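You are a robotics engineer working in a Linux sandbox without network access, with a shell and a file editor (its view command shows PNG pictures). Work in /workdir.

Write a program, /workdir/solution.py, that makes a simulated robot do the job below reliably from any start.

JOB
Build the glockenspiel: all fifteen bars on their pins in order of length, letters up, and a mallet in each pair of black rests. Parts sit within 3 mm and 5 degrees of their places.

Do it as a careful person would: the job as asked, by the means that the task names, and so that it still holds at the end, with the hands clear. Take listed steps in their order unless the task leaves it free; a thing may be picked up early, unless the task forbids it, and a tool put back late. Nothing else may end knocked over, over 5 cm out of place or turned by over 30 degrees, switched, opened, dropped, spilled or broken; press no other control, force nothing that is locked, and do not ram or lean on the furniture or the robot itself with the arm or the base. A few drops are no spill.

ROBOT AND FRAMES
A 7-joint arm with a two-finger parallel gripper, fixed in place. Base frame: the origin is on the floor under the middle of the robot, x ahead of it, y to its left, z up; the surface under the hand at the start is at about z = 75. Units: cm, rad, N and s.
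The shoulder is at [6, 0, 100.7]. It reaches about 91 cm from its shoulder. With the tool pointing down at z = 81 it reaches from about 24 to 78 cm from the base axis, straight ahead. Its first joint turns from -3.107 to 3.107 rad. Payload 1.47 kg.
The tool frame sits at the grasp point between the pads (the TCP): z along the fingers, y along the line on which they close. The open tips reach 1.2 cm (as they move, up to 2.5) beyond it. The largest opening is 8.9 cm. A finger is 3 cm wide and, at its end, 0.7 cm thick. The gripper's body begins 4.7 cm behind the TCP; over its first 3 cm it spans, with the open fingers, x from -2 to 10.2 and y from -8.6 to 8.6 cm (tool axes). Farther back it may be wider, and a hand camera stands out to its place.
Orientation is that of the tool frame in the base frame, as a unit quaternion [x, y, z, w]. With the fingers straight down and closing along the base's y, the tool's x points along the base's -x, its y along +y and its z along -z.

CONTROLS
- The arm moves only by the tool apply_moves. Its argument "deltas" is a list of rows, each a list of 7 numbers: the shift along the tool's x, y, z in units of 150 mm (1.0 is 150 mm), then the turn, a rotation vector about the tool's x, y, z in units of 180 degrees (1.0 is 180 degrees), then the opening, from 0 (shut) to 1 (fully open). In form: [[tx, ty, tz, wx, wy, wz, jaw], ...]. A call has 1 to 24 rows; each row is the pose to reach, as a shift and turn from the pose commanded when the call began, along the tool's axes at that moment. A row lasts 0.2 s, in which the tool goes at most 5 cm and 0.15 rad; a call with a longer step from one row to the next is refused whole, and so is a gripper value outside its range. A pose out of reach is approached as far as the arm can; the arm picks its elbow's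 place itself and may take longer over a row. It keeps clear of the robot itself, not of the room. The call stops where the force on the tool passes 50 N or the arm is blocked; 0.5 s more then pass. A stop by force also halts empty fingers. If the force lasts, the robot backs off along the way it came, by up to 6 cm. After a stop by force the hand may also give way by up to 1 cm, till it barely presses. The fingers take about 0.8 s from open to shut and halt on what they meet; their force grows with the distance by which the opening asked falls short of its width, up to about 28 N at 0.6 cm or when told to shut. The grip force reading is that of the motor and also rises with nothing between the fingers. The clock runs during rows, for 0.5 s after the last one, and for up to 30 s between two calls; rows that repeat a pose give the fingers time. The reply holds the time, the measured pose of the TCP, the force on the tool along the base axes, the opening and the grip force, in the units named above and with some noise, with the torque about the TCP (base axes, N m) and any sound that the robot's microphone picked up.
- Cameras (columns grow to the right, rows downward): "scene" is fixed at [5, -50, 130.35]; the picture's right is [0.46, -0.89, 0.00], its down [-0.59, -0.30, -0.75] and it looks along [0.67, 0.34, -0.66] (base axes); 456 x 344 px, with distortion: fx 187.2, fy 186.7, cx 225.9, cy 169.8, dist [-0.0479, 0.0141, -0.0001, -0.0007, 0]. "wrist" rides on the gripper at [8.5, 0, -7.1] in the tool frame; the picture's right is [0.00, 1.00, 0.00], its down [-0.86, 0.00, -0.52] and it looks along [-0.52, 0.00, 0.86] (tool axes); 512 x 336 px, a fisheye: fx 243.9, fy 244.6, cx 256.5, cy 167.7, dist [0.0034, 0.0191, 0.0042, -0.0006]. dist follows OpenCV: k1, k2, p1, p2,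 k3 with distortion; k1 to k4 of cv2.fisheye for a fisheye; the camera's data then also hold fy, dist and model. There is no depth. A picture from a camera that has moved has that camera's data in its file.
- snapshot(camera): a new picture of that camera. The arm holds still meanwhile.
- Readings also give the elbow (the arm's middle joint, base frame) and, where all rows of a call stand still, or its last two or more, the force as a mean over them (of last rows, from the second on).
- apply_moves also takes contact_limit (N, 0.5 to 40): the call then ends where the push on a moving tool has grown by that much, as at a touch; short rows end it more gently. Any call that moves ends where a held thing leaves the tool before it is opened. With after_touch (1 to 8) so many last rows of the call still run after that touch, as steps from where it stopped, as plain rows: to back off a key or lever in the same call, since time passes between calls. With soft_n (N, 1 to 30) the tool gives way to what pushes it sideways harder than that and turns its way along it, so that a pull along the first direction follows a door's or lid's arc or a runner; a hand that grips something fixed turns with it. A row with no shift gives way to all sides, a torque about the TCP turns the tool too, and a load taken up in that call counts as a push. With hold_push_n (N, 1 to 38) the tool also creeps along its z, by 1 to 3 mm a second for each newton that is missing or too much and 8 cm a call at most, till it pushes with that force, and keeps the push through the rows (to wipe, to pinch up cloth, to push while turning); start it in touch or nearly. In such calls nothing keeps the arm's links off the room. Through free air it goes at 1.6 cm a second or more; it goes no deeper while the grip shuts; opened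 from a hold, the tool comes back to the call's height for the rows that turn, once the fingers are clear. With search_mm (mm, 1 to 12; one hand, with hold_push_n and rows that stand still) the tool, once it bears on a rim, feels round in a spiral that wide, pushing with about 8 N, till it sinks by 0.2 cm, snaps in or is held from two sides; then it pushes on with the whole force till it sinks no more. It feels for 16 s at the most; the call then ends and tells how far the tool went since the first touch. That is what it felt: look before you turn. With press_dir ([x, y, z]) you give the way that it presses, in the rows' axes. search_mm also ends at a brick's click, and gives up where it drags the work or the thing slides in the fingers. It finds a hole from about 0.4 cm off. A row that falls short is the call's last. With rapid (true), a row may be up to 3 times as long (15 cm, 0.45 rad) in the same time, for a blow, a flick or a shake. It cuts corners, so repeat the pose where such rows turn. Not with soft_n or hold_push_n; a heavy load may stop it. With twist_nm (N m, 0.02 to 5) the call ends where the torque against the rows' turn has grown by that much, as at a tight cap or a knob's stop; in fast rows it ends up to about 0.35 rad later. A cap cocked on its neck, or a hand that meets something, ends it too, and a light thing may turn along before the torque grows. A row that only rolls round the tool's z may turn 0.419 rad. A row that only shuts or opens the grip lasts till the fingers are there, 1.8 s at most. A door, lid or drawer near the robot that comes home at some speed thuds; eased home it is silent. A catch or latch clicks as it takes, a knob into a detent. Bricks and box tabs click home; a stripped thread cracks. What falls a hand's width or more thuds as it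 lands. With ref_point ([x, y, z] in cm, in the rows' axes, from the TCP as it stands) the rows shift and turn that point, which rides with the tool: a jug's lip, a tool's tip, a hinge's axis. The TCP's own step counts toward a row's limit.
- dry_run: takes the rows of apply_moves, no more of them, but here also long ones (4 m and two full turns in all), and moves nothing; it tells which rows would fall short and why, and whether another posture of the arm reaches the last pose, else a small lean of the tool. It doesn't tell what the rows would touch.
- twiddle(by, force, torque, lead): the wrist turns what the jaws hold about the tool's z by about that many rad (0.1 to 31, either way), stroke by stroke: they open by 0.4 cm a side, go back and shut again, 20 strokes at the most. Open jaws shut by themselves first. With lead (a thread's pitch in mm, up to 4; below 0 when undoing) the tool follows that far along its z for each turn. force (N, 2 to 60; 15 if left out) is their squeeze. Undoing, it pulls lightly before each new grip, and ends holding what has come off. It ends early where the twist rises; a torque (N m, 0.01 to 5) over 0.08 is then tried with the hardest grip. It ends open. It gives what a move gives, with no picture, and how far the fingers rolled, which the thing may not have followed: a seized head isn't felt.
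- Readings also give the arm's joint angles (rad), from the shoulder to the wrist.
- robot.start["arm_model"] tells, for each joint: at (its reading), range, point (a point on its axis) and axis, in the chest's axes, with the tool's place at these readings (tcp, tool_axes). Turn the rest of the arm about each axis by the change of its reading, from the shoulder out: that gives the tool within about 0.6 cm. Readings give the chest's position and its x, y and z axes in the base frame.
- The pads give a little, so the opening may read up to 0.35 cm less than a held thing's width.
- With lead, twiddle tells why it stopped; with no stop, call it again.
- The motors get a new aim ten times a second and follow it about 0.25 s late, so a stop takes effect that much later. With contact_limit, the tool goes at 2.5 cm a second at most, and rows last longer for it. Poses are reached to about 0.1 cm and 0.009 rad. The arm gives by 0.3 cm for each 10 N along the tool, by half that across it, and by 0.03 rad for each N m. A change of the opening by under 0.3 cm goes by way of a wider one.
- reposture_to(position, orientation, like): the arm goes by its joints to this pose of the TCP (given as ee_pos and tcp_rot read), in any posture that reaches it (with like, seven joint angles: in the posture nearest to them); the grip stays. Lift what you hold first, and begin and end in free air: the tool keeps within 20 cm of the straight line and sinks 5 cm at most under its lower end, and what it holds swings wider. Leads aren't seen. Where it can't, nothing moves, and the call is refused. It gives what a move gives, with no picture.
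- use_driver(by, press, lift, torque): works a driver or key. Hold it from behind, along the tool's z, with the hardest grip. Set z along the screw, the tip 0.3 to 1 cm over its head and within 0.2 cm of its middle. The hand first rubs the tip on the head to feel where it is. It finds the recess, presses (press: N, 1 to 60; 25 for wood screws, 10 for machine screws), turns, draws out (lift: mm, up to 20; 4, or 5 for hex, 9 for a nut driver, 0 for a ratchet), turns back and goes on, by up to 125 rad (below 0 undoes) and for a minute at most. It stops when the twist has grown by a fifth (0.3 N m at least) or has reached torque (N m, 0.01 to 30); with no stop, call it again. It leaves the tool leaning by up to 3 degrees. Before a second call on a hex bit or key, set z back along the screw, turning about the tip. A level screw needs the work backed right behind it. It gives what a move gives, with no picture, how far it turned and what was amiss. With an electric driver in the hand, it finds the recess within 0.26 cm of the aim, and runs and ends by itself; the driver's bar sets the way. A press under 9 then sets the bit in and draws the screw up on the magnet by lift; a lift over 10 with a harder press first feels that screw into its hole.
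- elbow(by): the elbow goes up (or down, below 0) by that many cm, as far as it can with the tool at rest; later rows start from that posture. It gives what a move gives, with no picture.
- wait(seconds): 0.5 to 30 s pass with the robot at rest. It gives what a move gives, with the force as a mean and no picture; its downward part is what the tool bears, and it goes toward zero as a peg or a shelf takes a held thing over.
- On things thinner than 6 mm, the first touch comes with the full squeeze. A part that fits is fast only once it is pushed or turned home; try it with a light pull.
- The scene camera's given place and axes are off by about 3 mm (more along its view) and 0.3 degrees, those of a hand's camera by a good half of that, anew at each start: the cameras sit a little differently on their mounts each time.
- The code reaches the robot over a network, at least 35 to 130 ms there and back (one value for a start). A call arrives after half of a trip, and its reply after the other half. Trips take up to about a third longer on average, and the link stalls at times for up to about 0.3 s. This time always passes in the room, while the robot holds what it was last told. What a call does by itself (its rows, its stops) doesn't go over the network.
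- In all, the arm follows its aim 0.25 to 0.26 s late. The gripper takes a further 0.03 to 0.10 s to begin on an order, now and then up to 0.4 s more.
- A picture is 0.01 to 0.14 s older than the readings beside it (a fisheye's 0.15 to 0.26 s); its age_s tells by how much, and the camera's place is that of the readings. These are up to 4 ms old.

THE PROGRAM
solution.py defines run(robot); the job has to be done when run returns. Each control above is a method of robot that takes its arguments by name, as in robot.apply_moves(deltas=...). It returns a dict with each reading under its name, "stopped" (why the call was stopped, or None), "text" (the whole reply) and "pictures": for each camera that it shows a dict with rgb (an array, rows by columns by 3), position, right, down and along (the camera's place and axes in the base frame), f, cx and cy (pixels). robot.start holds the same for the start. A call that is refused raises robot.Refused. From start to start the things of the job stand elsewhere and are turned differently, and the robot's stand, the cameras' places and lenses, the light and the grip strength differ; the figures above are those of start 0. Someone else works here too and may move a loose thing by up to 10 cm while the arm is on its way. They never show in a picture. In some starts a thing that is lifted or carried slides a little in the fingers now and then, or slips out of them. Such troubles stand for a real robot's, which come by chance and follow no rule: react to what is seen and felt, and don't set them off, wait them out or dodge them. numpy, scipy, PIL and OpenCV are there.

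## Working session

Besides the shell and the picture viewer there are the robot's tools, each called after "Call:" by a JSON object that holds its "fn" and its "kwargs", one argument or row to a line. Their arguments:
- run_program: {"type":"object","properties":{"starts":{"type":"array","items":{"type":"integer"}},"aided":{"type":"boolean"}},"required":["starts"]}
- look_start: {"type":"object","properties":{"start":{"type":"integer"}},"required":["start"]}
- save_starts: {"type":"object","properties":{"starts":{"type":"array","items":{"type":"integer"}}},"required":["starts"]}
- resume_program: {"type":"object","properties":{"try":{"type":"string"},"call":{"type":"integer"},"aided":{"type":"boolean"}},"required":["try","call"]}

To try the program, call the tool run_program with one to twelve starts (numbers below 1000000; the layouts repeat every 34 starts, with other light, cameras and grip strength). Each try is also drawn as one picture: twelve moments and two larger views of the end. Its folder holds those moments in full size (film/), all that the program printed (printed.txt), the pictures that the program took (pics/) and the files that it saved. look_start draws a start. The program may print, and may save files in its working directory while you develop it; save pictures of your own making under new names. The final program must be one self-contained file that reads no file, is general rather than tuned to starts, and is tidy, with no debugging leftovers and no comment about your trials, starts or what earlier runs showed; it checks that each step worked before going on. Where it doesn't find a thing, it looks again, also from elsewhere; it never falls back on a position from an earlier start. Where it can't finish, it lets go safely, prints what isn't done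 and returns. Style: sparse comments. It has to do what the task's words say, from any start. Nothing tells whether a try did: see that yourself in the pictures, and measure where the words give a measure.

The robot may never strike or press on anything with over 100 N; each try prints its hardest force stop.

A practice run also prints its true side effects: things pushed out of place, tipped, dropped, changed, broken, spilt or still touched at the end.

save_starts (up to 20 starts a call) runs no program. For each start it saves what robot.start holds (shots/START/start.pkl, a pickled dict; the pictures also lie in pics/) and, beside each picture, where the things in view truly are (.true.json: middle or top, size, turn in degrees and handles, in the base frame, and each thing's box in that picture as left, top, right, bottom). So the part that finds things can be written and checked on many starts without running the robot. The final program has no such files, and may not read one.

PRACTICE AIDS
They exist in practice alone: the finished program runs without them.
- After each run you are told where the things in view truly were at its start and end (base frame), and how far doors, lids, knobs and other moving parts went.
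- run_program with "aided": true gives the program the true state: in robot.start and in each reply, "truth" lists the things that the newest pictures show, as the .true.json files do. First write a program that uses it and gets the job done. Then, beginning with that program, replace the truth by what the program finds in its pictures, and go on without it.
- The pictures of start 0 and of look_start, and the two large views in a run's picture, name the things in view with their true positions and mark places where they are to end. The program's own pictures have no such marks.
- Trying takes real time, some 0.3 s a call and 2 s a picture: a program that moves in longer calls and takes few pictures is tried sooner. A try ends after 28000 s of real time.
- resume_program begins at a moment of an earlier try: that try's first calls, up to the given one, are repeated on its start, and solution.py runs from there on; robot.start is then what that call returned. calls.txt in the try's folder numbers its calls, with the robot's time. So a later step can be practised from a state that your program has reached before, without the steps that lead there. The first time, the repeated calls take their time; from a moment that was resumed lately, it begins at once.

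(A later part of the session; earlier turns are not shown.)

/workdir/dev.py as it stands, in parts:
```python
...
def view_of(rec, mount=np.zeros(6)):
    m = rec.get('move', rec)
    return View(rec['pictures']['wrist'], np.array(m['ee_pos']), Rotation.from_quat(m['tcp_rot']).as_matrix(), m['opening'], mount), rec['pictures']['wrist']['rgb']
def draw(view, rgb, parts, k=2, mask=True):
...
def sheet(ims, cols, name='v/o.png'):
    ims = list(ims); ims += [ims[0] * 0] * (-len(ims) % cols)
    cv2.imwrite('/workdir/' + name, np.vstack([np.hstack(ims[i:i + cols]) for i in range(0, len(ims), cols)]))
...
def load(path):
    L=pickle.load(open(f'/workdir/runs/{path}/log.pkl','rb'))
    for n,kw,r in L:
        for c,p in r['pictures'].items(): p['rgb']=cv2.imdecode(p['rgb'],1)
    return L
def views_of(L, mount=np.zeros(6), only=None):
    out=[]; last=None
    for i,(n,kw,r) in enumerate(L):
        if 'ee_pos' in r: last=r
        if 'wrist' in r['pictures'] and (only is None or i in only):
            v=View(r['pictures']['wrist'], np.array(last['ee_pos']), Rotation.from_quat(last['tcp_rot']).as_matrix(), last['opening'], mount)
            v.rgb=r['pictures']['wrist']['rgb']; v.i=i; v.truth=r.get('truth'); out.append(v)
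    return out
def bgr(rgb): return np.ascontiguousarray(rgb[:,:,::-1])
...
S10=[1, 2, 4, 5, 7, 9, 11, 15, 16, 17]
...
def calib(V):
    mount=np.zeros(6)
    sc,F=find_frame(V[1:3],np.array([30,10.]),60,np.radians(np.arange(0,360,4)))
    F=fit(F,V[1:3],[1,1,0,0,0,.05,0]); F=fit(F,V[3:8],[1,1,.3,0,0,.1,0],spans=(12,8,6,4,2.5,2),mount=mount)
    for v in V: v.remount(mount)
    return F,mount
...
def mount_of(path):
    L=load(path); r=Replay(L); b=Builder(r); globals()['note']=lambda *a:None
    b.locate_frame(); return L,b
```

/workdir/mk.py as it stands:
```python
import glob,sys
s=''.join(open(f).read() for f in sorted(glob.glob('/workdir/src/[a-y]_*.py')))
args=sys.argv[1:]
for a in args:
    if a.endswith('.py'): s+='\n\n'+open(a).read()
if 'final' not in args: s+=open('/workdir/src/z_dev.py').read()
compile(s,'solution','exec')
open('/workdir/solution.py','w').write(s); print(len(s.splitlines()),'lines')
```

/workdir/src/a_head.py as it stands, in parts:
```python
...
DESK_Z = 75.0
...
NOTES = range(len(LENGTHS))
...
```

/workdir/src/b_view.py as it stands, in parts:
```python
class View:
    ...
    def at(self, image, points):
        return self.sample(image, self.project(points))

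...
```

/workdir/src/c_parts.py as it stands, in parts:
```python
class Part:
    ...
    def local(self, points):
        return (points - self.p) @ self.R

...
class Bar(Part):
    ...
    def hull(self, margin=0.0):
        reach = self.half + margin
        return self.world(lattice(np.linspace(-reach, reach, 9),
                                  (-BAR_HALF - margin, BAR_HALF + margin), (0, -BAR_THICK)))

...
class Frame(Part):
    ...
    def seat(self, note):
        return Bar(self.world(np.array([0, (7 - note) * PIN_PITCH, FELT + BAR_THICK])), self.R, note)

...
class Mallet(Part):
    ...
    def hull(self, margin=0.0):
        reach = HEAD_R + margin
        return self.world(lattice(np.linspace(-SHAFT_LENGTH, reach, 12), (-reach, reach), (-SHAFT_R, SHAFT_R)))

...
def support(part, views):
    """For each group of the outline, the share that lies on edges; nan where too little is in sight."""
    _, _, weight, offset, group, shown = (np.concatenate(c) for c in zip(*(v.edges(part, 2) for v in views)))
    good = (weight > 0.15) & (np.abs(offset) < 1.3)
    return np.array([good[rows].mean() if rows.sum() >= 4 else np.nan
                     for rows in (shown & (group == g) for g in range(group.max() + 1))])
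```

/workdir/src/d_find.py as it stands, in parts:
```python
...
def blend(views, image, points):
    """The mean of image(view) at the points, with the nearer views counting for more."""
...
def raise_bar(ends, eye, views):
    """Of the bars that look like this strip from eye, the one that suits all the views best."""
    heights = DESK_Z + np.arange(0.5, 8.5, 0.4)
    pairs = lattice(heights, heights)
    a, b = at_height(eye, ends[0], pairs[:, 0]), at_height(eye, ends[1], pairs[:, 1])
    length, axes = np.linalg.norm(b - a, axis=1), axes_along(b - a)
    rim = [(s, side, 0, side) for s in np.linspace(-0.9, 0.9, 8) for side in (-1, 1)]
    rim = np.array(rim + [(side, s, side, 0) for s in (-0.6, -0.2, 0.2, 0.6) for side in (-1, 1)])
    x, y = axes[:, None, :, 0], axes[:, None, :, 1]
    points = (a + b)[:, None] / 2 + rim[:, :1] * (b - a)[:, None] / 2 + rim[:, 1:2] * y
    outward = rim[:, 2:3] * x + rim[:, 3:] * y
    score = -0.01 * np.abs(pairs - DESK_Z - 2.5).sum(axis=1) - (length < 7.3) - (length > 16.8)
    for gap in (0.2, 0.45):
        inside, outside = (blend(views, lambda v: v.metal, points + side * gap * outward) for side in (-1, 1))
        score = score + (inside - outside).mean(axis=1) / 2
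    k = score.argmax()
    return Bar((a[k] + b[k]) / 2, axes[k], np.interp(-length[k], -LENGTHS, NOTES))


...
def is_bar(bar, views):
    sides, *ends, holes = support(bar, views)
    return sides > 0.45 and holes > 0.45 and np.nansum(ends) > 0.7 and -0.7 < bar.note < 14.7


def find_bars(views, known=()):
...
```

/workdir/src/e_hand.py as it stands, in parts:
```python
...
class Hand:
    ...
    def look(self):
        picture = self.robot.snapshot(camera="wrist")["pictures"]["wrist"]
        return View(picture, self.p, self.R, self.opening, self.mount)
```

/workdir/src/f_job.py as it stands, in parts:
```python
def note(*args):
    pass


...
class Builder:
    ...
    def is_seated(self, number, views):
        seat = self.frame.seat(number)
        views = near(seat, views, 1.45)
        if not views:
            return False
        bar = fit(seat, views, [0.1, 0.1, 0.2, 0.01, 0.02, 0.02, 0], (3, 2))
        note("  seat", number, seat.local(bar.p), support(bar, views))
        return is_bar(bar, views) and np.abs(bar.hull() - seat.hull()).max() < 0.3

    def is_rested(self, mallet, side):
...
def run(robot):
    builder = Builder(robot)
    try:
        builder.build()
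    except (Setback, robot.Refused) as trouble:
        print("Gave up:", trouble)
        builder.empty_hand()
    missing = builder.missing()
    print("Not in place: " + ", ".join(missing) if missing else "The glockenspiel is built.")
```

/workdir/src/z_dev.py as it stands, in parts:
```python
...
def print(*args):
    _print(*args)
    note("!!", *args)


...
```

View /workdir/v/o.png

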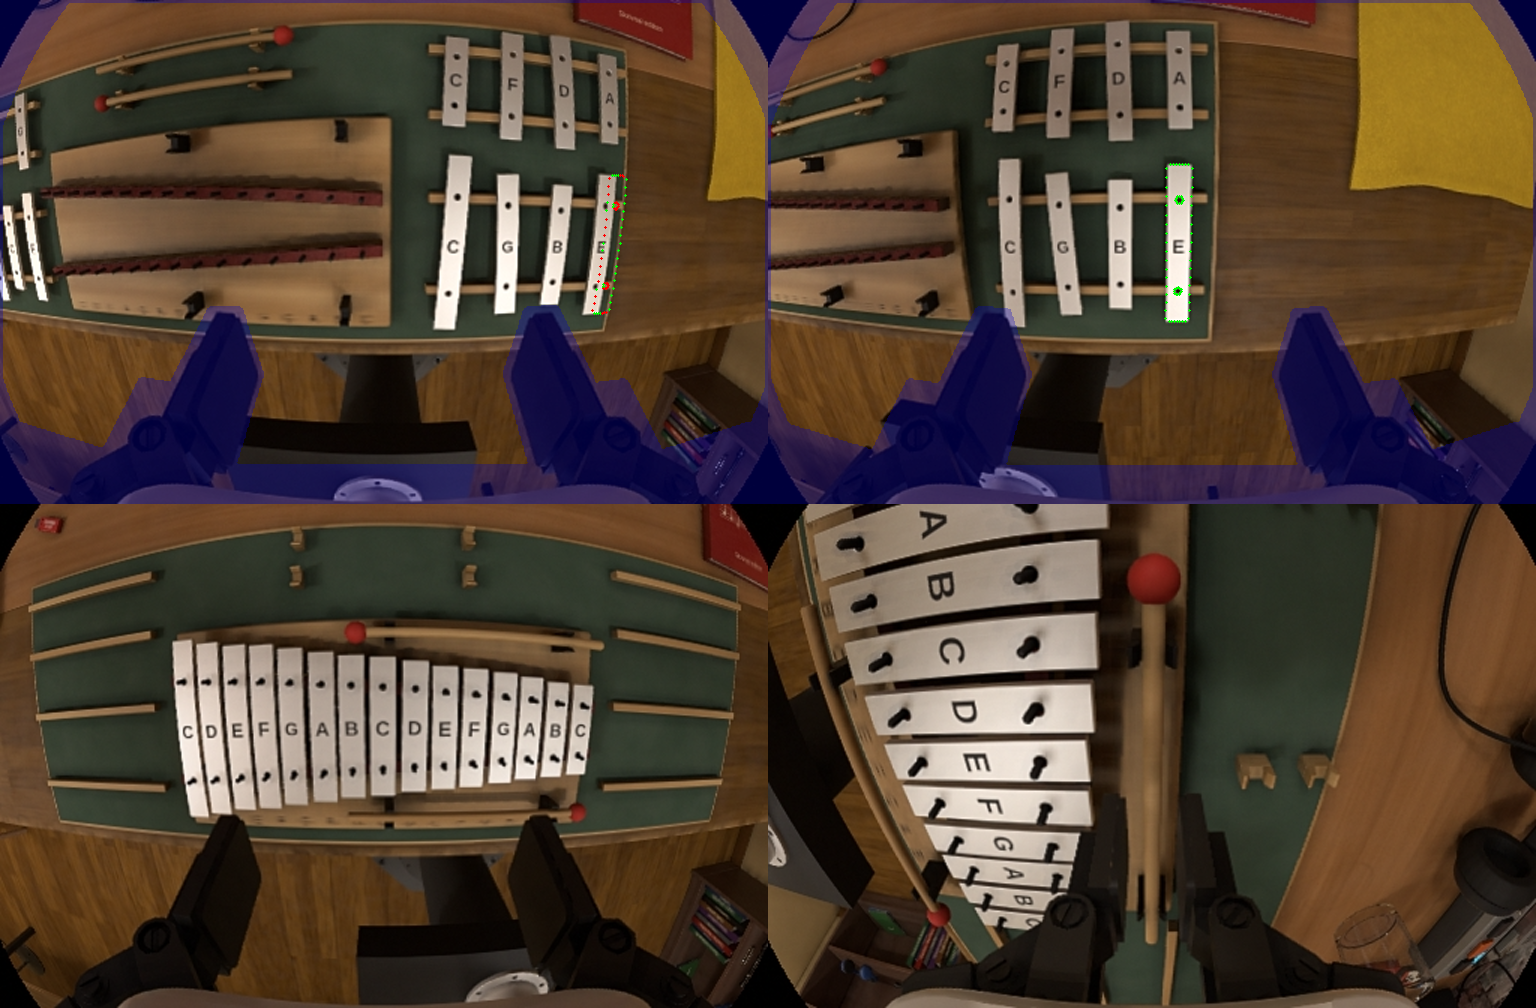

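```bash
cd /workdir && python - <<'EOF'
p='/workdir/src/d_find.py'; s=open(p).read()
s=s.replace('''    for gap in (0.2, 0.45):
        inside, outside = (blend(views, lambda v: v.metal, points + side * gap * outward) for side in (-1, 1))
        score = score + (inside - outside).mean(axis=1) / 2
''','''    for view, gap in itertools.product(views, (0.2, 0.45)):
        if np.linalg.norm(ends.mean(axis=0) - view.eye) < 1.7 * (view.eye[2] - DESK_Z):
            inside, outside = (view.at(view.metal, points + side * gap * outward) for side in (-1, 1))
            score = score + (view.at(view.clear, points) * (inside - outside - 0.3)).mean(axis=1) / 2
''')
s=s.replace("return sides > 0.45 and holes > 0.45 and","return sides > 0.45 and holes > 0.65 and")
open(p,'w').write(s)
p='/workdir/src/f_job.py'; s=open(p).read()
s=s.replace('''        note("  seat", number, seat.local(bar.p), support(bar, views))
        return is_bar(bar, views) and np.abs(bar.hull() - seat.hull()).max() < 0.3
''','''        sides, *ends, holes = support(bar, views)
        if sides > 0.2: note("  seat", number, seat.local(bar.p), support(bar, views))
        return sides > 0.6 and holes > 0.45 and np.nansum(ends) > 0.6 and np.abs(bar.hull() - seat.hull()).max() < 0.3
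''')
open(p,'w').write(s)
EOF
cat > t10.py <<'EOF'
from dev import *
L,b=mount_of('010_start0'); 
V=views_of(L,b.hand.mount,range(16,30)); B=find_bars(V); print(len(B),np.array([x.p[2] for x in B]))
V=views_of(L,b.hand.mount,range(242,256)); B=find_bars(V,[b.frame.seat(n) for n in NOTES]); print(len(B))
for s in S10:
    L=load(f'009_start{s}'); V=views_of(L); F,mount=calib(V); B=find_bars(V[8:]+V[1:3]); print(s,len(B),np.array([x.p[2]-77.5 for x in B]).round(1))
EOF
python t10.py; python mk.py
cat > rep.py <<'EOF'
import sys,re,glob
from dev import *
ims=[]
for d in sorted(glob.glob(f'/workdir/runs/{sys.argv[1]}_start*'),key=lambda d:int(d.split('start')[-1])):
    N=open(d+'/notes.txt').read().splitlines()
    sv=[l for l in N if ' survey ' in l]
    rested=[re.search(r'\[(.*?)\]',l).group(1).split()[0] for l in N if '  rested' in l]
    print(d.split('/')[-1],'surveys',len(sv),'drawn',sum('drawn True' in l for l in N),'touched',sum('touched' in l for l in N),'stops',sum('lowered' in l and 'None' not in l for l in N),'axial',rested)
    for l in N:
        if '!!' in l and 'is built' not in l: print('    ',l[:200])
    if len(sys.argv)>2 and sv:
        i=int(sv[-1].split()[0]); L=load(d.split('/')[-1]); P=[r['pictures']['wrist']['rgb'] for n,k,r in L[:i+1] if n=='snapshot']
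        im=bgr(P[-4])[20:260,60:452].copy(); im=cv2.resize(im,None,fx=1.3,fy=1.3); cv2.putText(im,d.split('start')[-1],(5,20),0,.7,(255,255,255),2); ims.append(im)
if ims: sheet(ims,3)
EOF
```

```text
15 [77.559 77.573 77.554 77.576 77.507 77.476 77.522 77.459 77.497 77.47  77.523 77.491 77.552 77.505 77.555]
0
1 15 [ 0.  -0.   0.   0.1 -0.1 -0.  -0.  -0.   0.  -0.  -0.   0.   0.   0.   0. ]
2 15 [ 0.1  0.4  0.5  0.5  0.   0.   0.   0.  -0.  -0.  -0.1 -0.1 -0.1 -0.   0. ]
4 15 [ 0.  -0.   0.   0.2 -0.  -0.   0.  -0.   0.1  0.1  0.  -0.2 -0.1 -0.  -0. ]
5 15 [ 0.1  0.1  0.2 -0.1  0.1  0.1  0.1  0.1  0.   0.   0.  -0.1 -0.   0.   0. ]
7 15 [ 0.   0.   0.2  0.1 -0.  -0.  -0.  -0.   0.  -0.  -0.  -0.1 -0.  -0.  -0. ]
9 15 [ 0.1  0.9  0.1  0.   0.1  0.1  0.1  0.1 -0.1 -0.   0.   0.   0.   0.   0.1]
11 15 [ 0.  -0.   0.  -0.   0.   0.   0.   0.  -0.1 -0.1 -0.1 -0.1 -0.  -0.  -0. ]
15 15 [ 0.1  0.2  0.3  0.7  0.   0.1  0.1  0.1 -0.1 -0.1 -0.1 -0.2 -0.2  0.8 -0.1]
16 15 [ 0.   0.1  0.1  0.1 -0.  -0.  -0.   0.   0.   0.  -0.  -0.   0.  -0.   0. ]
17 15 [ 0.   0.   0.1  0.1 -0.1 -0.1 -0.  -0.   0.1  0.1  0.  -0.1 -0.   0.   0. ]
1050 lines
```

Call:
{"fn": "run_program", "kwargs": {
  "starts": [1,2,4,5,7,9]
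}}

```text
start 1: the program ran to its end; ended at 414 s after 283 calls; force stops 0; side effects: none; picture: runs/011_start1/film.png
truly, at the start (base frame, cm): glockenspiel frame middle [41.8, 29.8, 78.5], turned -45.0 degrees; chime bar middle [58.2, 10.9, 77.2], turned -48.0 degrees; chime bar middle [15.7, 53.5, 77.2], turned -43.0 degrees; chime bar middle [69.0, 0.0, 77.2], turned -45.0 degrees; chime bar middle [22.9, 46.3, 77.2], turned -47.0 degrees; chime bar middle [61.8, 7.2, 77.2], turned -42.0 degrees; chime bar middle [12.1, 57.1, 77.2], turned -44.0 degrees; chime bar middle [65.4, 3.6, 77.2], turned -46.0 degrees; chime bar middle [19.3, 49.9, 77.2], turned -48.0 degrees; chime bar middle [75.7, 13.9, 77.2], turned -43.0 degrees; chime bar middle [22.4, 67.3, 77.2], turned -45.0 degrees; chime bar middle [72.1, 17.5, 77.2], turned -47.0 degrees; chime bar middle [33.2, 56.5, 77.2], turned -42.0 degrees; chime bar middle [79.3, 10.3, 77.2], turned -44.0 degrees; chime bar middle [26.0, 63.7, 77.2], turned -46.0 degrees; chime bar middle [68.5, 21.1, 77.2], turned -48.0 degrees
truly, at the end (base frame, cm): glockenspiel frame middle [41.8, 29.8, 78.5], turned -45.0 degrees; chime bar middle [30.1, 42.3, 79.8], turned -45.0 degrees; chime bar middle [31.7, 40.5, 79.8], turned -45.0 degrees; chime bar middle [33.5, 38.8, 79.8], turned -45.0 degrees; chime bar middle [35.2, 37.0, 79.8], turned -45.0 degrees; chime bar middle [36.9, 35.3, 79.8], turned -45.0 degrees; chime bar middle [38.7, 33.6, 79.8], turned -45.0 degrees; chime bar middle [40.5, 31.9, 79.8], turned -45.0 degrees; chime bar middle [42.2, 30.1, 79.8], turned -45.0 degrees; chime bar middle [43.9, 28.4, 79.8], turned -45.0 degrees; chime bar middle [45.6, 26.6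, 79.8], turned -45.0 degrees; chime bar middle [47.4, 24.9, 79.8], turned -44.0 degrees; chime bar middle [49.2, 23.2, 79.8], turned -45.0 degrees; chime bar middle [50.8, 21.5, 79.8], turned -44.0 degrees; chime bar middle [52.6, 19.8, 79.8], turned -45.0 degrees; chime bar middle [54.3, 18.1, 79.8], turned -45.0 degrees
Setback: a mallet does not go into its rests
Setback: a mallet is not where it was
The glockenspiel is built.

start 2: the program crashed; ended at 268 s after 168 calls; force stops 0; side effects: none; picture: runs/011_start2/film.png
truly, at the start (base frame, cm): glockenspiel frame middle [35.8, 33.0, 78.5], turned -90.0 degrees; chime bar middle [34.1, 8.0, 77.2], turned -93.0 degrees; chime bar middle [34.1, 68.2, 77.2], turned -88.0 degrees; chime bar middle [34.1, -7.3, 77.2], turned -90.0 degrees; chime bar middle [34.1, 58.0, 77.2], turned -92.0 degrees; chime bar middle [34.1, 2.9, 77.2], turned -87.0 degrees; chime bar middle [34.1, 73.3, 77.2], turned -89.0 degrees; chime bar middle [34.1, -2.2, 77.2], turned -91.0 degrees; chime bar middle [34.1, 63.1, 77.2], turned -93.0 degrees; chime bar middle [48.6, -2.2, 77.2], turned -88.0 degrees; chime bar middle [48.6, 73.3, 77.2], turned -90.0 degrees; chime bar middle [48.6, 2.9, 77.2], turned -92.0 degrees; chime bar middle [48.6, 58.0, 77.2], turned -87.0 degrees; chime bar middle [48.6, -7.3, 77.2], turned -89.0 degrees; chime bar middle [48.6, 68.2, 77.2], turned -91.0 degrees; chime bar middle [48.6, 8.0, 77.2], turned -93.0 degrees
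truly, at the end (base frame, cm): glockenspiel frame middle [35.8, 33.0, 78.5], turned -90.0 degrees; chime bar middle [36.3, 50.1, 79.8], turned -90.0 degrees; chime bar middle [36.3, 47.6, 79.8], turned -90.0 degrees; chime bar middle [34.1, -7.3, 77.2], turned -90.0 degrees; chime bar middle [36.3, 42.7, 79.8], turned -90.0 degrees; chime bar middle [36.4, 40.3, 79.8], turned -90.0 degrees; chime bar middle [34.2, 68.8, 77.2], turned -89.0 degrees; chime bar middle [36.3, 35.4, 79.8], turned -91.0 degrees; chime bar middle [36.3, 33.0, 79.8], turned -90.0 degrees; chime bar middle [36.4, 30.5, 79.8], turned -90.0 degrees; chime bar middle [48.6, 73.3, 77.2], turned -90.0 degrees; chime bar middle [36.3, 25.6, 79.8], turned -90.0 degrees; chime bar middle [36.4, 23.2, 79.8], turned -90.0 degrees; chime bar middle [48.6, -7.3, 77.2], turned -89.0 degrees; chime bar middle [36.3, 18.4, 79.8], turned -90.0 degrees; chime bar middle [36.4, 15.8, 79.8], turned -90.0 degrees
Traceback (most recent call last):
  File "solution.py", line 1047, in run
    _run(rec)
    ~~~~^^^^^
  File "solution.py", line 995, in run
    builder.build()
    ~~~~~~~~~~~~~^^
  File "solution.py", line 982, in build
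    self.seat_bar(self.fetch_bar(bar))
                  ~~~~~~~~~~~~~~^^^^^
  File "solution.py", line 877, in fetch_bar
    p, R = bar_grasp(bar, way, spare=0)
    ^^^^
TypeError: cannot unpack non-iterable NoneType object

start 4: the program ran to its end; ended at 465 s after 310 calls; force stops 0; side effects: none; picture: runs/011_start4/film.png
truly, at the start (base frame, cm): glockenspiel frame middle [35.8, 18.0, 78.5], turned -90.0 degrees; chime bar middle [34.1, -7.0, 77.2], turned -93.0 degrees; chime bar middle [34.1, 53.2, 77.2], turned -88.0 degrees; chime bar middle [34.1, -22.3, 77.2], turned -90.0 degrees; chime bar middle [34.1, 43.0, 77.2], turned -92.0 degrees; chime bar middle [34.1, -12.1, 77.2], turned -87.0 degrees; chime bar middle [34.1, 58.3, 77.2], turned -89.0 degrees; chime bar middle [34.1, -17.2, 77.2], turned -91.0 degrees; chime bar middle [34.1, 48.1, 77.2], turned -93.0 degrees; chime bar middle [48.6, -17.2, 77.2], turned -88.0 degrees; chime bar middle [48.6, 58.3, 77.2], turned -90.0 degrees; chime bar middle [48.6, -12.1, 77.2], turned -92.0 degrees; chime bar middle [48.6, 43.0, 77.2], turned -87.0 degrees; chime bar middle [48.6, -22.3, 77.2], turned -89.0 degrees; chime bar middle [48.6, 53.2, 77.2], turned -91.0 degrees; chime bar middle [48.6, -7.0, 77.2], turned -93.0 degrees
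truly, at the end (base frame, cm): glockenspiel frame middle [35.8, 18.0, 78.5], turned -90.0 degrees; chime bar middle [36.3, 35.1, 79.8], turned -90.0 degrees; chime bar middle [36.3, 32.7, 79.8], turned -90.0 degrees; chime bar middle [36.3, 30.2, 79.8], turned -90.0 degrees; chime bar middle [36.3, 27.8, 79.8], turned -90.0 degrees; chime bar middle [36.4, 25.4, 79.8], turned -90.0 degrees; chime bar middle [36.4, 22.8, 79.8], turned -90.0 degrees; chime bar middle [36.4, 20.4, 79.8], turned -90.0 degrees; chime bar middle [36.3, 17.9, 79.8], turned -90.0 degrees; chime bar middle [36.4, 15.5, 79.8], turned -90.0 degrees; chime bar middle [36.4, 13.1, 79.8], turned -90.0 degrees; chime bar middle [36.4, 10.6, 79.8], turned -90.0 degrees; chime bar middle [36.4, 8.1, 79.8], turned -90.0 degrees; chime bar middle [36.3, 5.7, 79.8], turned -90.0 degrees; chime bar middle [36.3, 3.2, 79.8], turned -90.0 degrees; chime bar middle [36.4, 0.8, 79.8], turned -91.0 degrees
Setback: the held part is not as expected
Setback: the held part is not as expected
Setback: the held part is not as expected
Setback: a mallet is not where it was
Setback: the grip missed
Setback: a bar is not where it was
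Not in place: the 10.1 cm bar E, the 9.8 cm bar F, the 9.2 cm bar G, the 8.7 cm bar A, the 8.2 cm bar B, the 8.0 cm bar C, a mallet, a mallet

start 5: the program ran to its end; ended at 430 s after 285 calls; force stops 0; side effects: none; picture: runs/011_start5/film.png
truly, at the start (base frame, cm): glockenspiel frame middle [35.8, 23.0, 78.5], turned -90.0 degrees; chime bar middle [34.1, -2.0, 77.2], turned -93.0 degrees; chime bar middle [34.1, 58.2, 77.2], turned -88.0 degrees; chime bar middle [34.1, -17.3, 77.2], turned -90.0 degrees; chime bar middle [34.1, 48.0, 77.2], turned -92.0 degrees; chime bar middle [34.1, -7.1, 77.2], turned -87.0 degrees; chime bar middle [34.1, 63.3, 77.2], turned -89.0 degrees; chime bar middle [34.1, -12.2, 77.2], turned -91.0 degrees; chime bar middle [34.1, 53.1, 77.2], turned -93.0 degrees; chime bar middle [48.6, -12.2, 77.2], turned -88.0 degrees; chime bar middle [48.6, 63.3, 77.2], turned -90.0 degrees; chime bar middle [48.6, -7.1, 77.2], turned -92.0 degrees; chime bar middle [48.6, 48.0, 77.2], turned -87.0 degrees; chime bar middle [48.6, -17.3, 77.2], turned -89.0 degrees; chime bar middle [48.6, 58.2, 77.2], turned -91.0 degrees; chime bar middle [48.6, -2.0, 77.2], turned -93.0 degrees
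truly, at the end (base frame, cm): glockenspiel frame middle [35.8, 23.0, 78.5], turned -90.0 degrees; chime bar middle [36.4, 40.1, 79.8], turned -90.0 degrees; chime bar middle [36.3, 37.6, 79.8], turned -90.0 degrees; chime bar middle [36.3, 35.3, 79.8], turned -90.0 degrees; chime bar middle [36.4, 32.8, 79.8], turned -90.0 degrees; chime bar middle [36.3, 30.3, 79.8], turned -90.0 degrees; chime bar middle [36.4, 27.8, 79.8], turned -90.0 degrees; chime bar middle [36.4, 25.4, 79.8], turned -90.0 degrees; chime bar middle [36.4, 23.0, 79.8], turned -90.0 degrees; chime bar middle [36.3, 20.5, 79.8], turned -90.0 degrees; chime bar middle [36.4, 18.1, 79.8], turned -90.0 degrees; chime bar middle [36.4, 15.6, 79.8], turned -90.0 degrees; chime bar middle [36.2, 13.2, 79.8], turned -91.0 degrees; chime bar middle [36.4, 10.7, 79.8], turned -90.0 degrees; chime bar middle [36.3, 8.3, 79.8], turned -89.0 degrees; chime bar middle [36.4, 5.9, 79.8], turned -90.0 degrees
Setback: stopped in row 4: the held thing left the tool; the commanded pose is now the measured one
Setback: the held part is not as expected
The glockenspiel is built.

start 7: the program ran to its end; ended at 658 s after 430 calls; force stops 0; side effects: none; picture: runs/011_start7/film.png
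truly, at the start (base frame, cm): glockenspiel frame middle [35.8, 28.0, 78.5], turned -90.0 degrees; chime bar middle [34.1, 3.0, 77.2], turned -93.0 degrees; chime bar middle [34.1, 63.2, 77.2], turned -88.0 degrees; chime bar middle [34.1, -12.3, 77.2], turned -90.0 degrees; chime bar middle [34.1, 53.0, 77.2], turned -92.0 degrees; chime bar middle [34.1, -2.1, 77.2], turned -87.0 degrees; chime bar middle [34.1, 68.3, 77.2], turned -89.0 degrees; chime bar middle [34.1, -7.2, 77.2], turned -91.0 degrees; chime bar middle [34.1, 58.1, 77.2], turned -93.0 degrees; chime bar middle [48.6, -7.2, 77.2], turned -88.0 degrees; chime bar middle [48.6, 68.3, 77.2], turned -90.0 degrees; chime bar middle [48.6, -2.1, 77.2], turned -92.0 degrees; chime bar middle [48.6, 53.0, 77.2], turned -87.0 degrees; chime bar middle [48.6, -12.3, 77.2], turned -89.0 degrees; chime bar middle [48.6, 63.2, 77.2], turned -91.0 degrees; chime bar middle [48.6, 3.0, 77.2], turned -93.0 degrees
truly, at the end (base frame, cm): glockenspiel frame middle [35.8, 28.0, 78.5], turned -90.0 degrees; chime bar middle [36.3, 45.1, 79.8], turned -90.0 degrees; chime bar middle [36.4, 42.7, 79.8], turned -90.0 degrees; chime bar middle [36.4, 40.2, 79.8], turned -90.0 degrees; chime bar middle [36.4, 37.8, 79.8], turned -90.0 degrees; chime bar middle [36.4, 35.4, 79.8], turned -90.0 degrees; chime bar middle [36.4, 32.9, 79.8], turned -90.0 degrees; chime bar middle [36.4, 30.4, 79.8], turned -90.0 degrees; chime bar middle [36.4, 28.1, 79.8], turned -90.0 degrees; chime bar middle [36.4, 25.5, 79.8], turned -89.0 degrees; chime bar middle [36.4, 23.1, 79.8], turned -90.0 degrees; chime bar middle [36.4, 20.7, 79.8], turned -90.0 degrees; chime bar middle [36.4, 18.3, 79.8], turned -90.0 degrees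; chime bar middle [36.4, 15.8, 79.8], turned -89.0 degrees; chime bar middle [36.3, 13.3, 79.8], turned -89.0 degrees; chime bar middle [36.3, 10.8, 79.8], turned -90.0 degrees
Setback: something is in the fingers' way
Setback: something is in the fingers' way
Setback: something is in the fingers' way
Setback: something is in the fingers' way
Setback: something is in the fingers' way
Setback: a mallet is not where it was
Setback: something is in the fingers' way
Setback: something is in the fingers' way
Not in place: a mallet

start 9: the program ran to its end; ended at 474 s after 260 calls; force stops 0; side effects: none; picture: runs/011_start9/film.png
truly, at the start (base frame, cm): glockenspiel frame middle [34.5, 15.8, 78.5], turned 93.0 degrees; chime bar middle [34.1, -7.0, 77.2], turned -93.0 degrees; chime bar middle [34.1, 53.2, 77.2], turned -88.0 degrees; chime bar middle [34.1, -22.3, 77.2], turned -90.0 degrees; chime bar middle [34.1, 43.0, 77.2], turned -92.0 degrees; chime bar middle [34.1, -12.1, 77.2], turned -87.0 degrees; chime bar middle [34.1, 58.3, 77.2], turned -89.0 degrees; chime bar middle [34.1, -17.2, 77.2], turned -91.0 degrees; chime bar middle [34.1, 48.1, 77.2], turned -93.0 degrees; chime bar middle [48.6, -17.2, 77.2], turned -88.0 degrees; chime bar middle [48.6, 58.3, 77.2], turned -90.0 degrees; chime bar middle [48.6, -12.1, 77.2], turned -92.0 degrees; chime bar middle [48.6, 43.0, 77.2], turned -87.0 degrees; chime bar middle [48.6, -22.3, 77.2], turned -89.0 degrees; chime bar middle [48.6, 53.2, 77.2], turned -91.0 degrees; chime bar middle [48.6, -7.0, 77.2], turned -93.0 degrees
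truly, at the end (base frame, cm): glockenspiel frame middle [34.5, 15.8, 78.5], turned 93.0 degrees; chime bar middle [34.9, -1.3, 79.8], turned 92.0 degrees; chime bar middle [34.8, 1.1, 79.8], turned 93.0 degrees; chime bar middle [34.7, 3.6, 79.8], turned 93.0 degrees; chime bar middle [34.6, 6.0, 79.8], turned 93.0 degrees; chime bar middle [34.4, 8.5, 79.8], turned 93.0 degrees; chime bar middle [34.3, 10.8, 79.8], turned 93.0 degrees; chime bar middle [34.2, 13.3, 79.8], turned 93.0 degrees; chime bar middle [34.1, 15.8, 79.8], turned 93.0 degrees; chime bar middle [33.9, 18.2, 79.8], turned 93.0 degrees; chime bar middle [33.8, 20.6, 79.8], turned 93.0 degrees; chime bar middle [33.6, 23.1, 79.8], turned 93.0 degrees; chime bar middle [33.6, 25.5, 79.8], turned 93.0 degrees; chime bar middle [33.4, 28.0, 79.8], turned 93.0 degrees; chime bar middle [33.3, 30.4, 79.8], turned 93.0 degrees; chime bar middle [33.1, 32.9, 79.8], turned 92.0 degrees
The glockenspiel is built.
```

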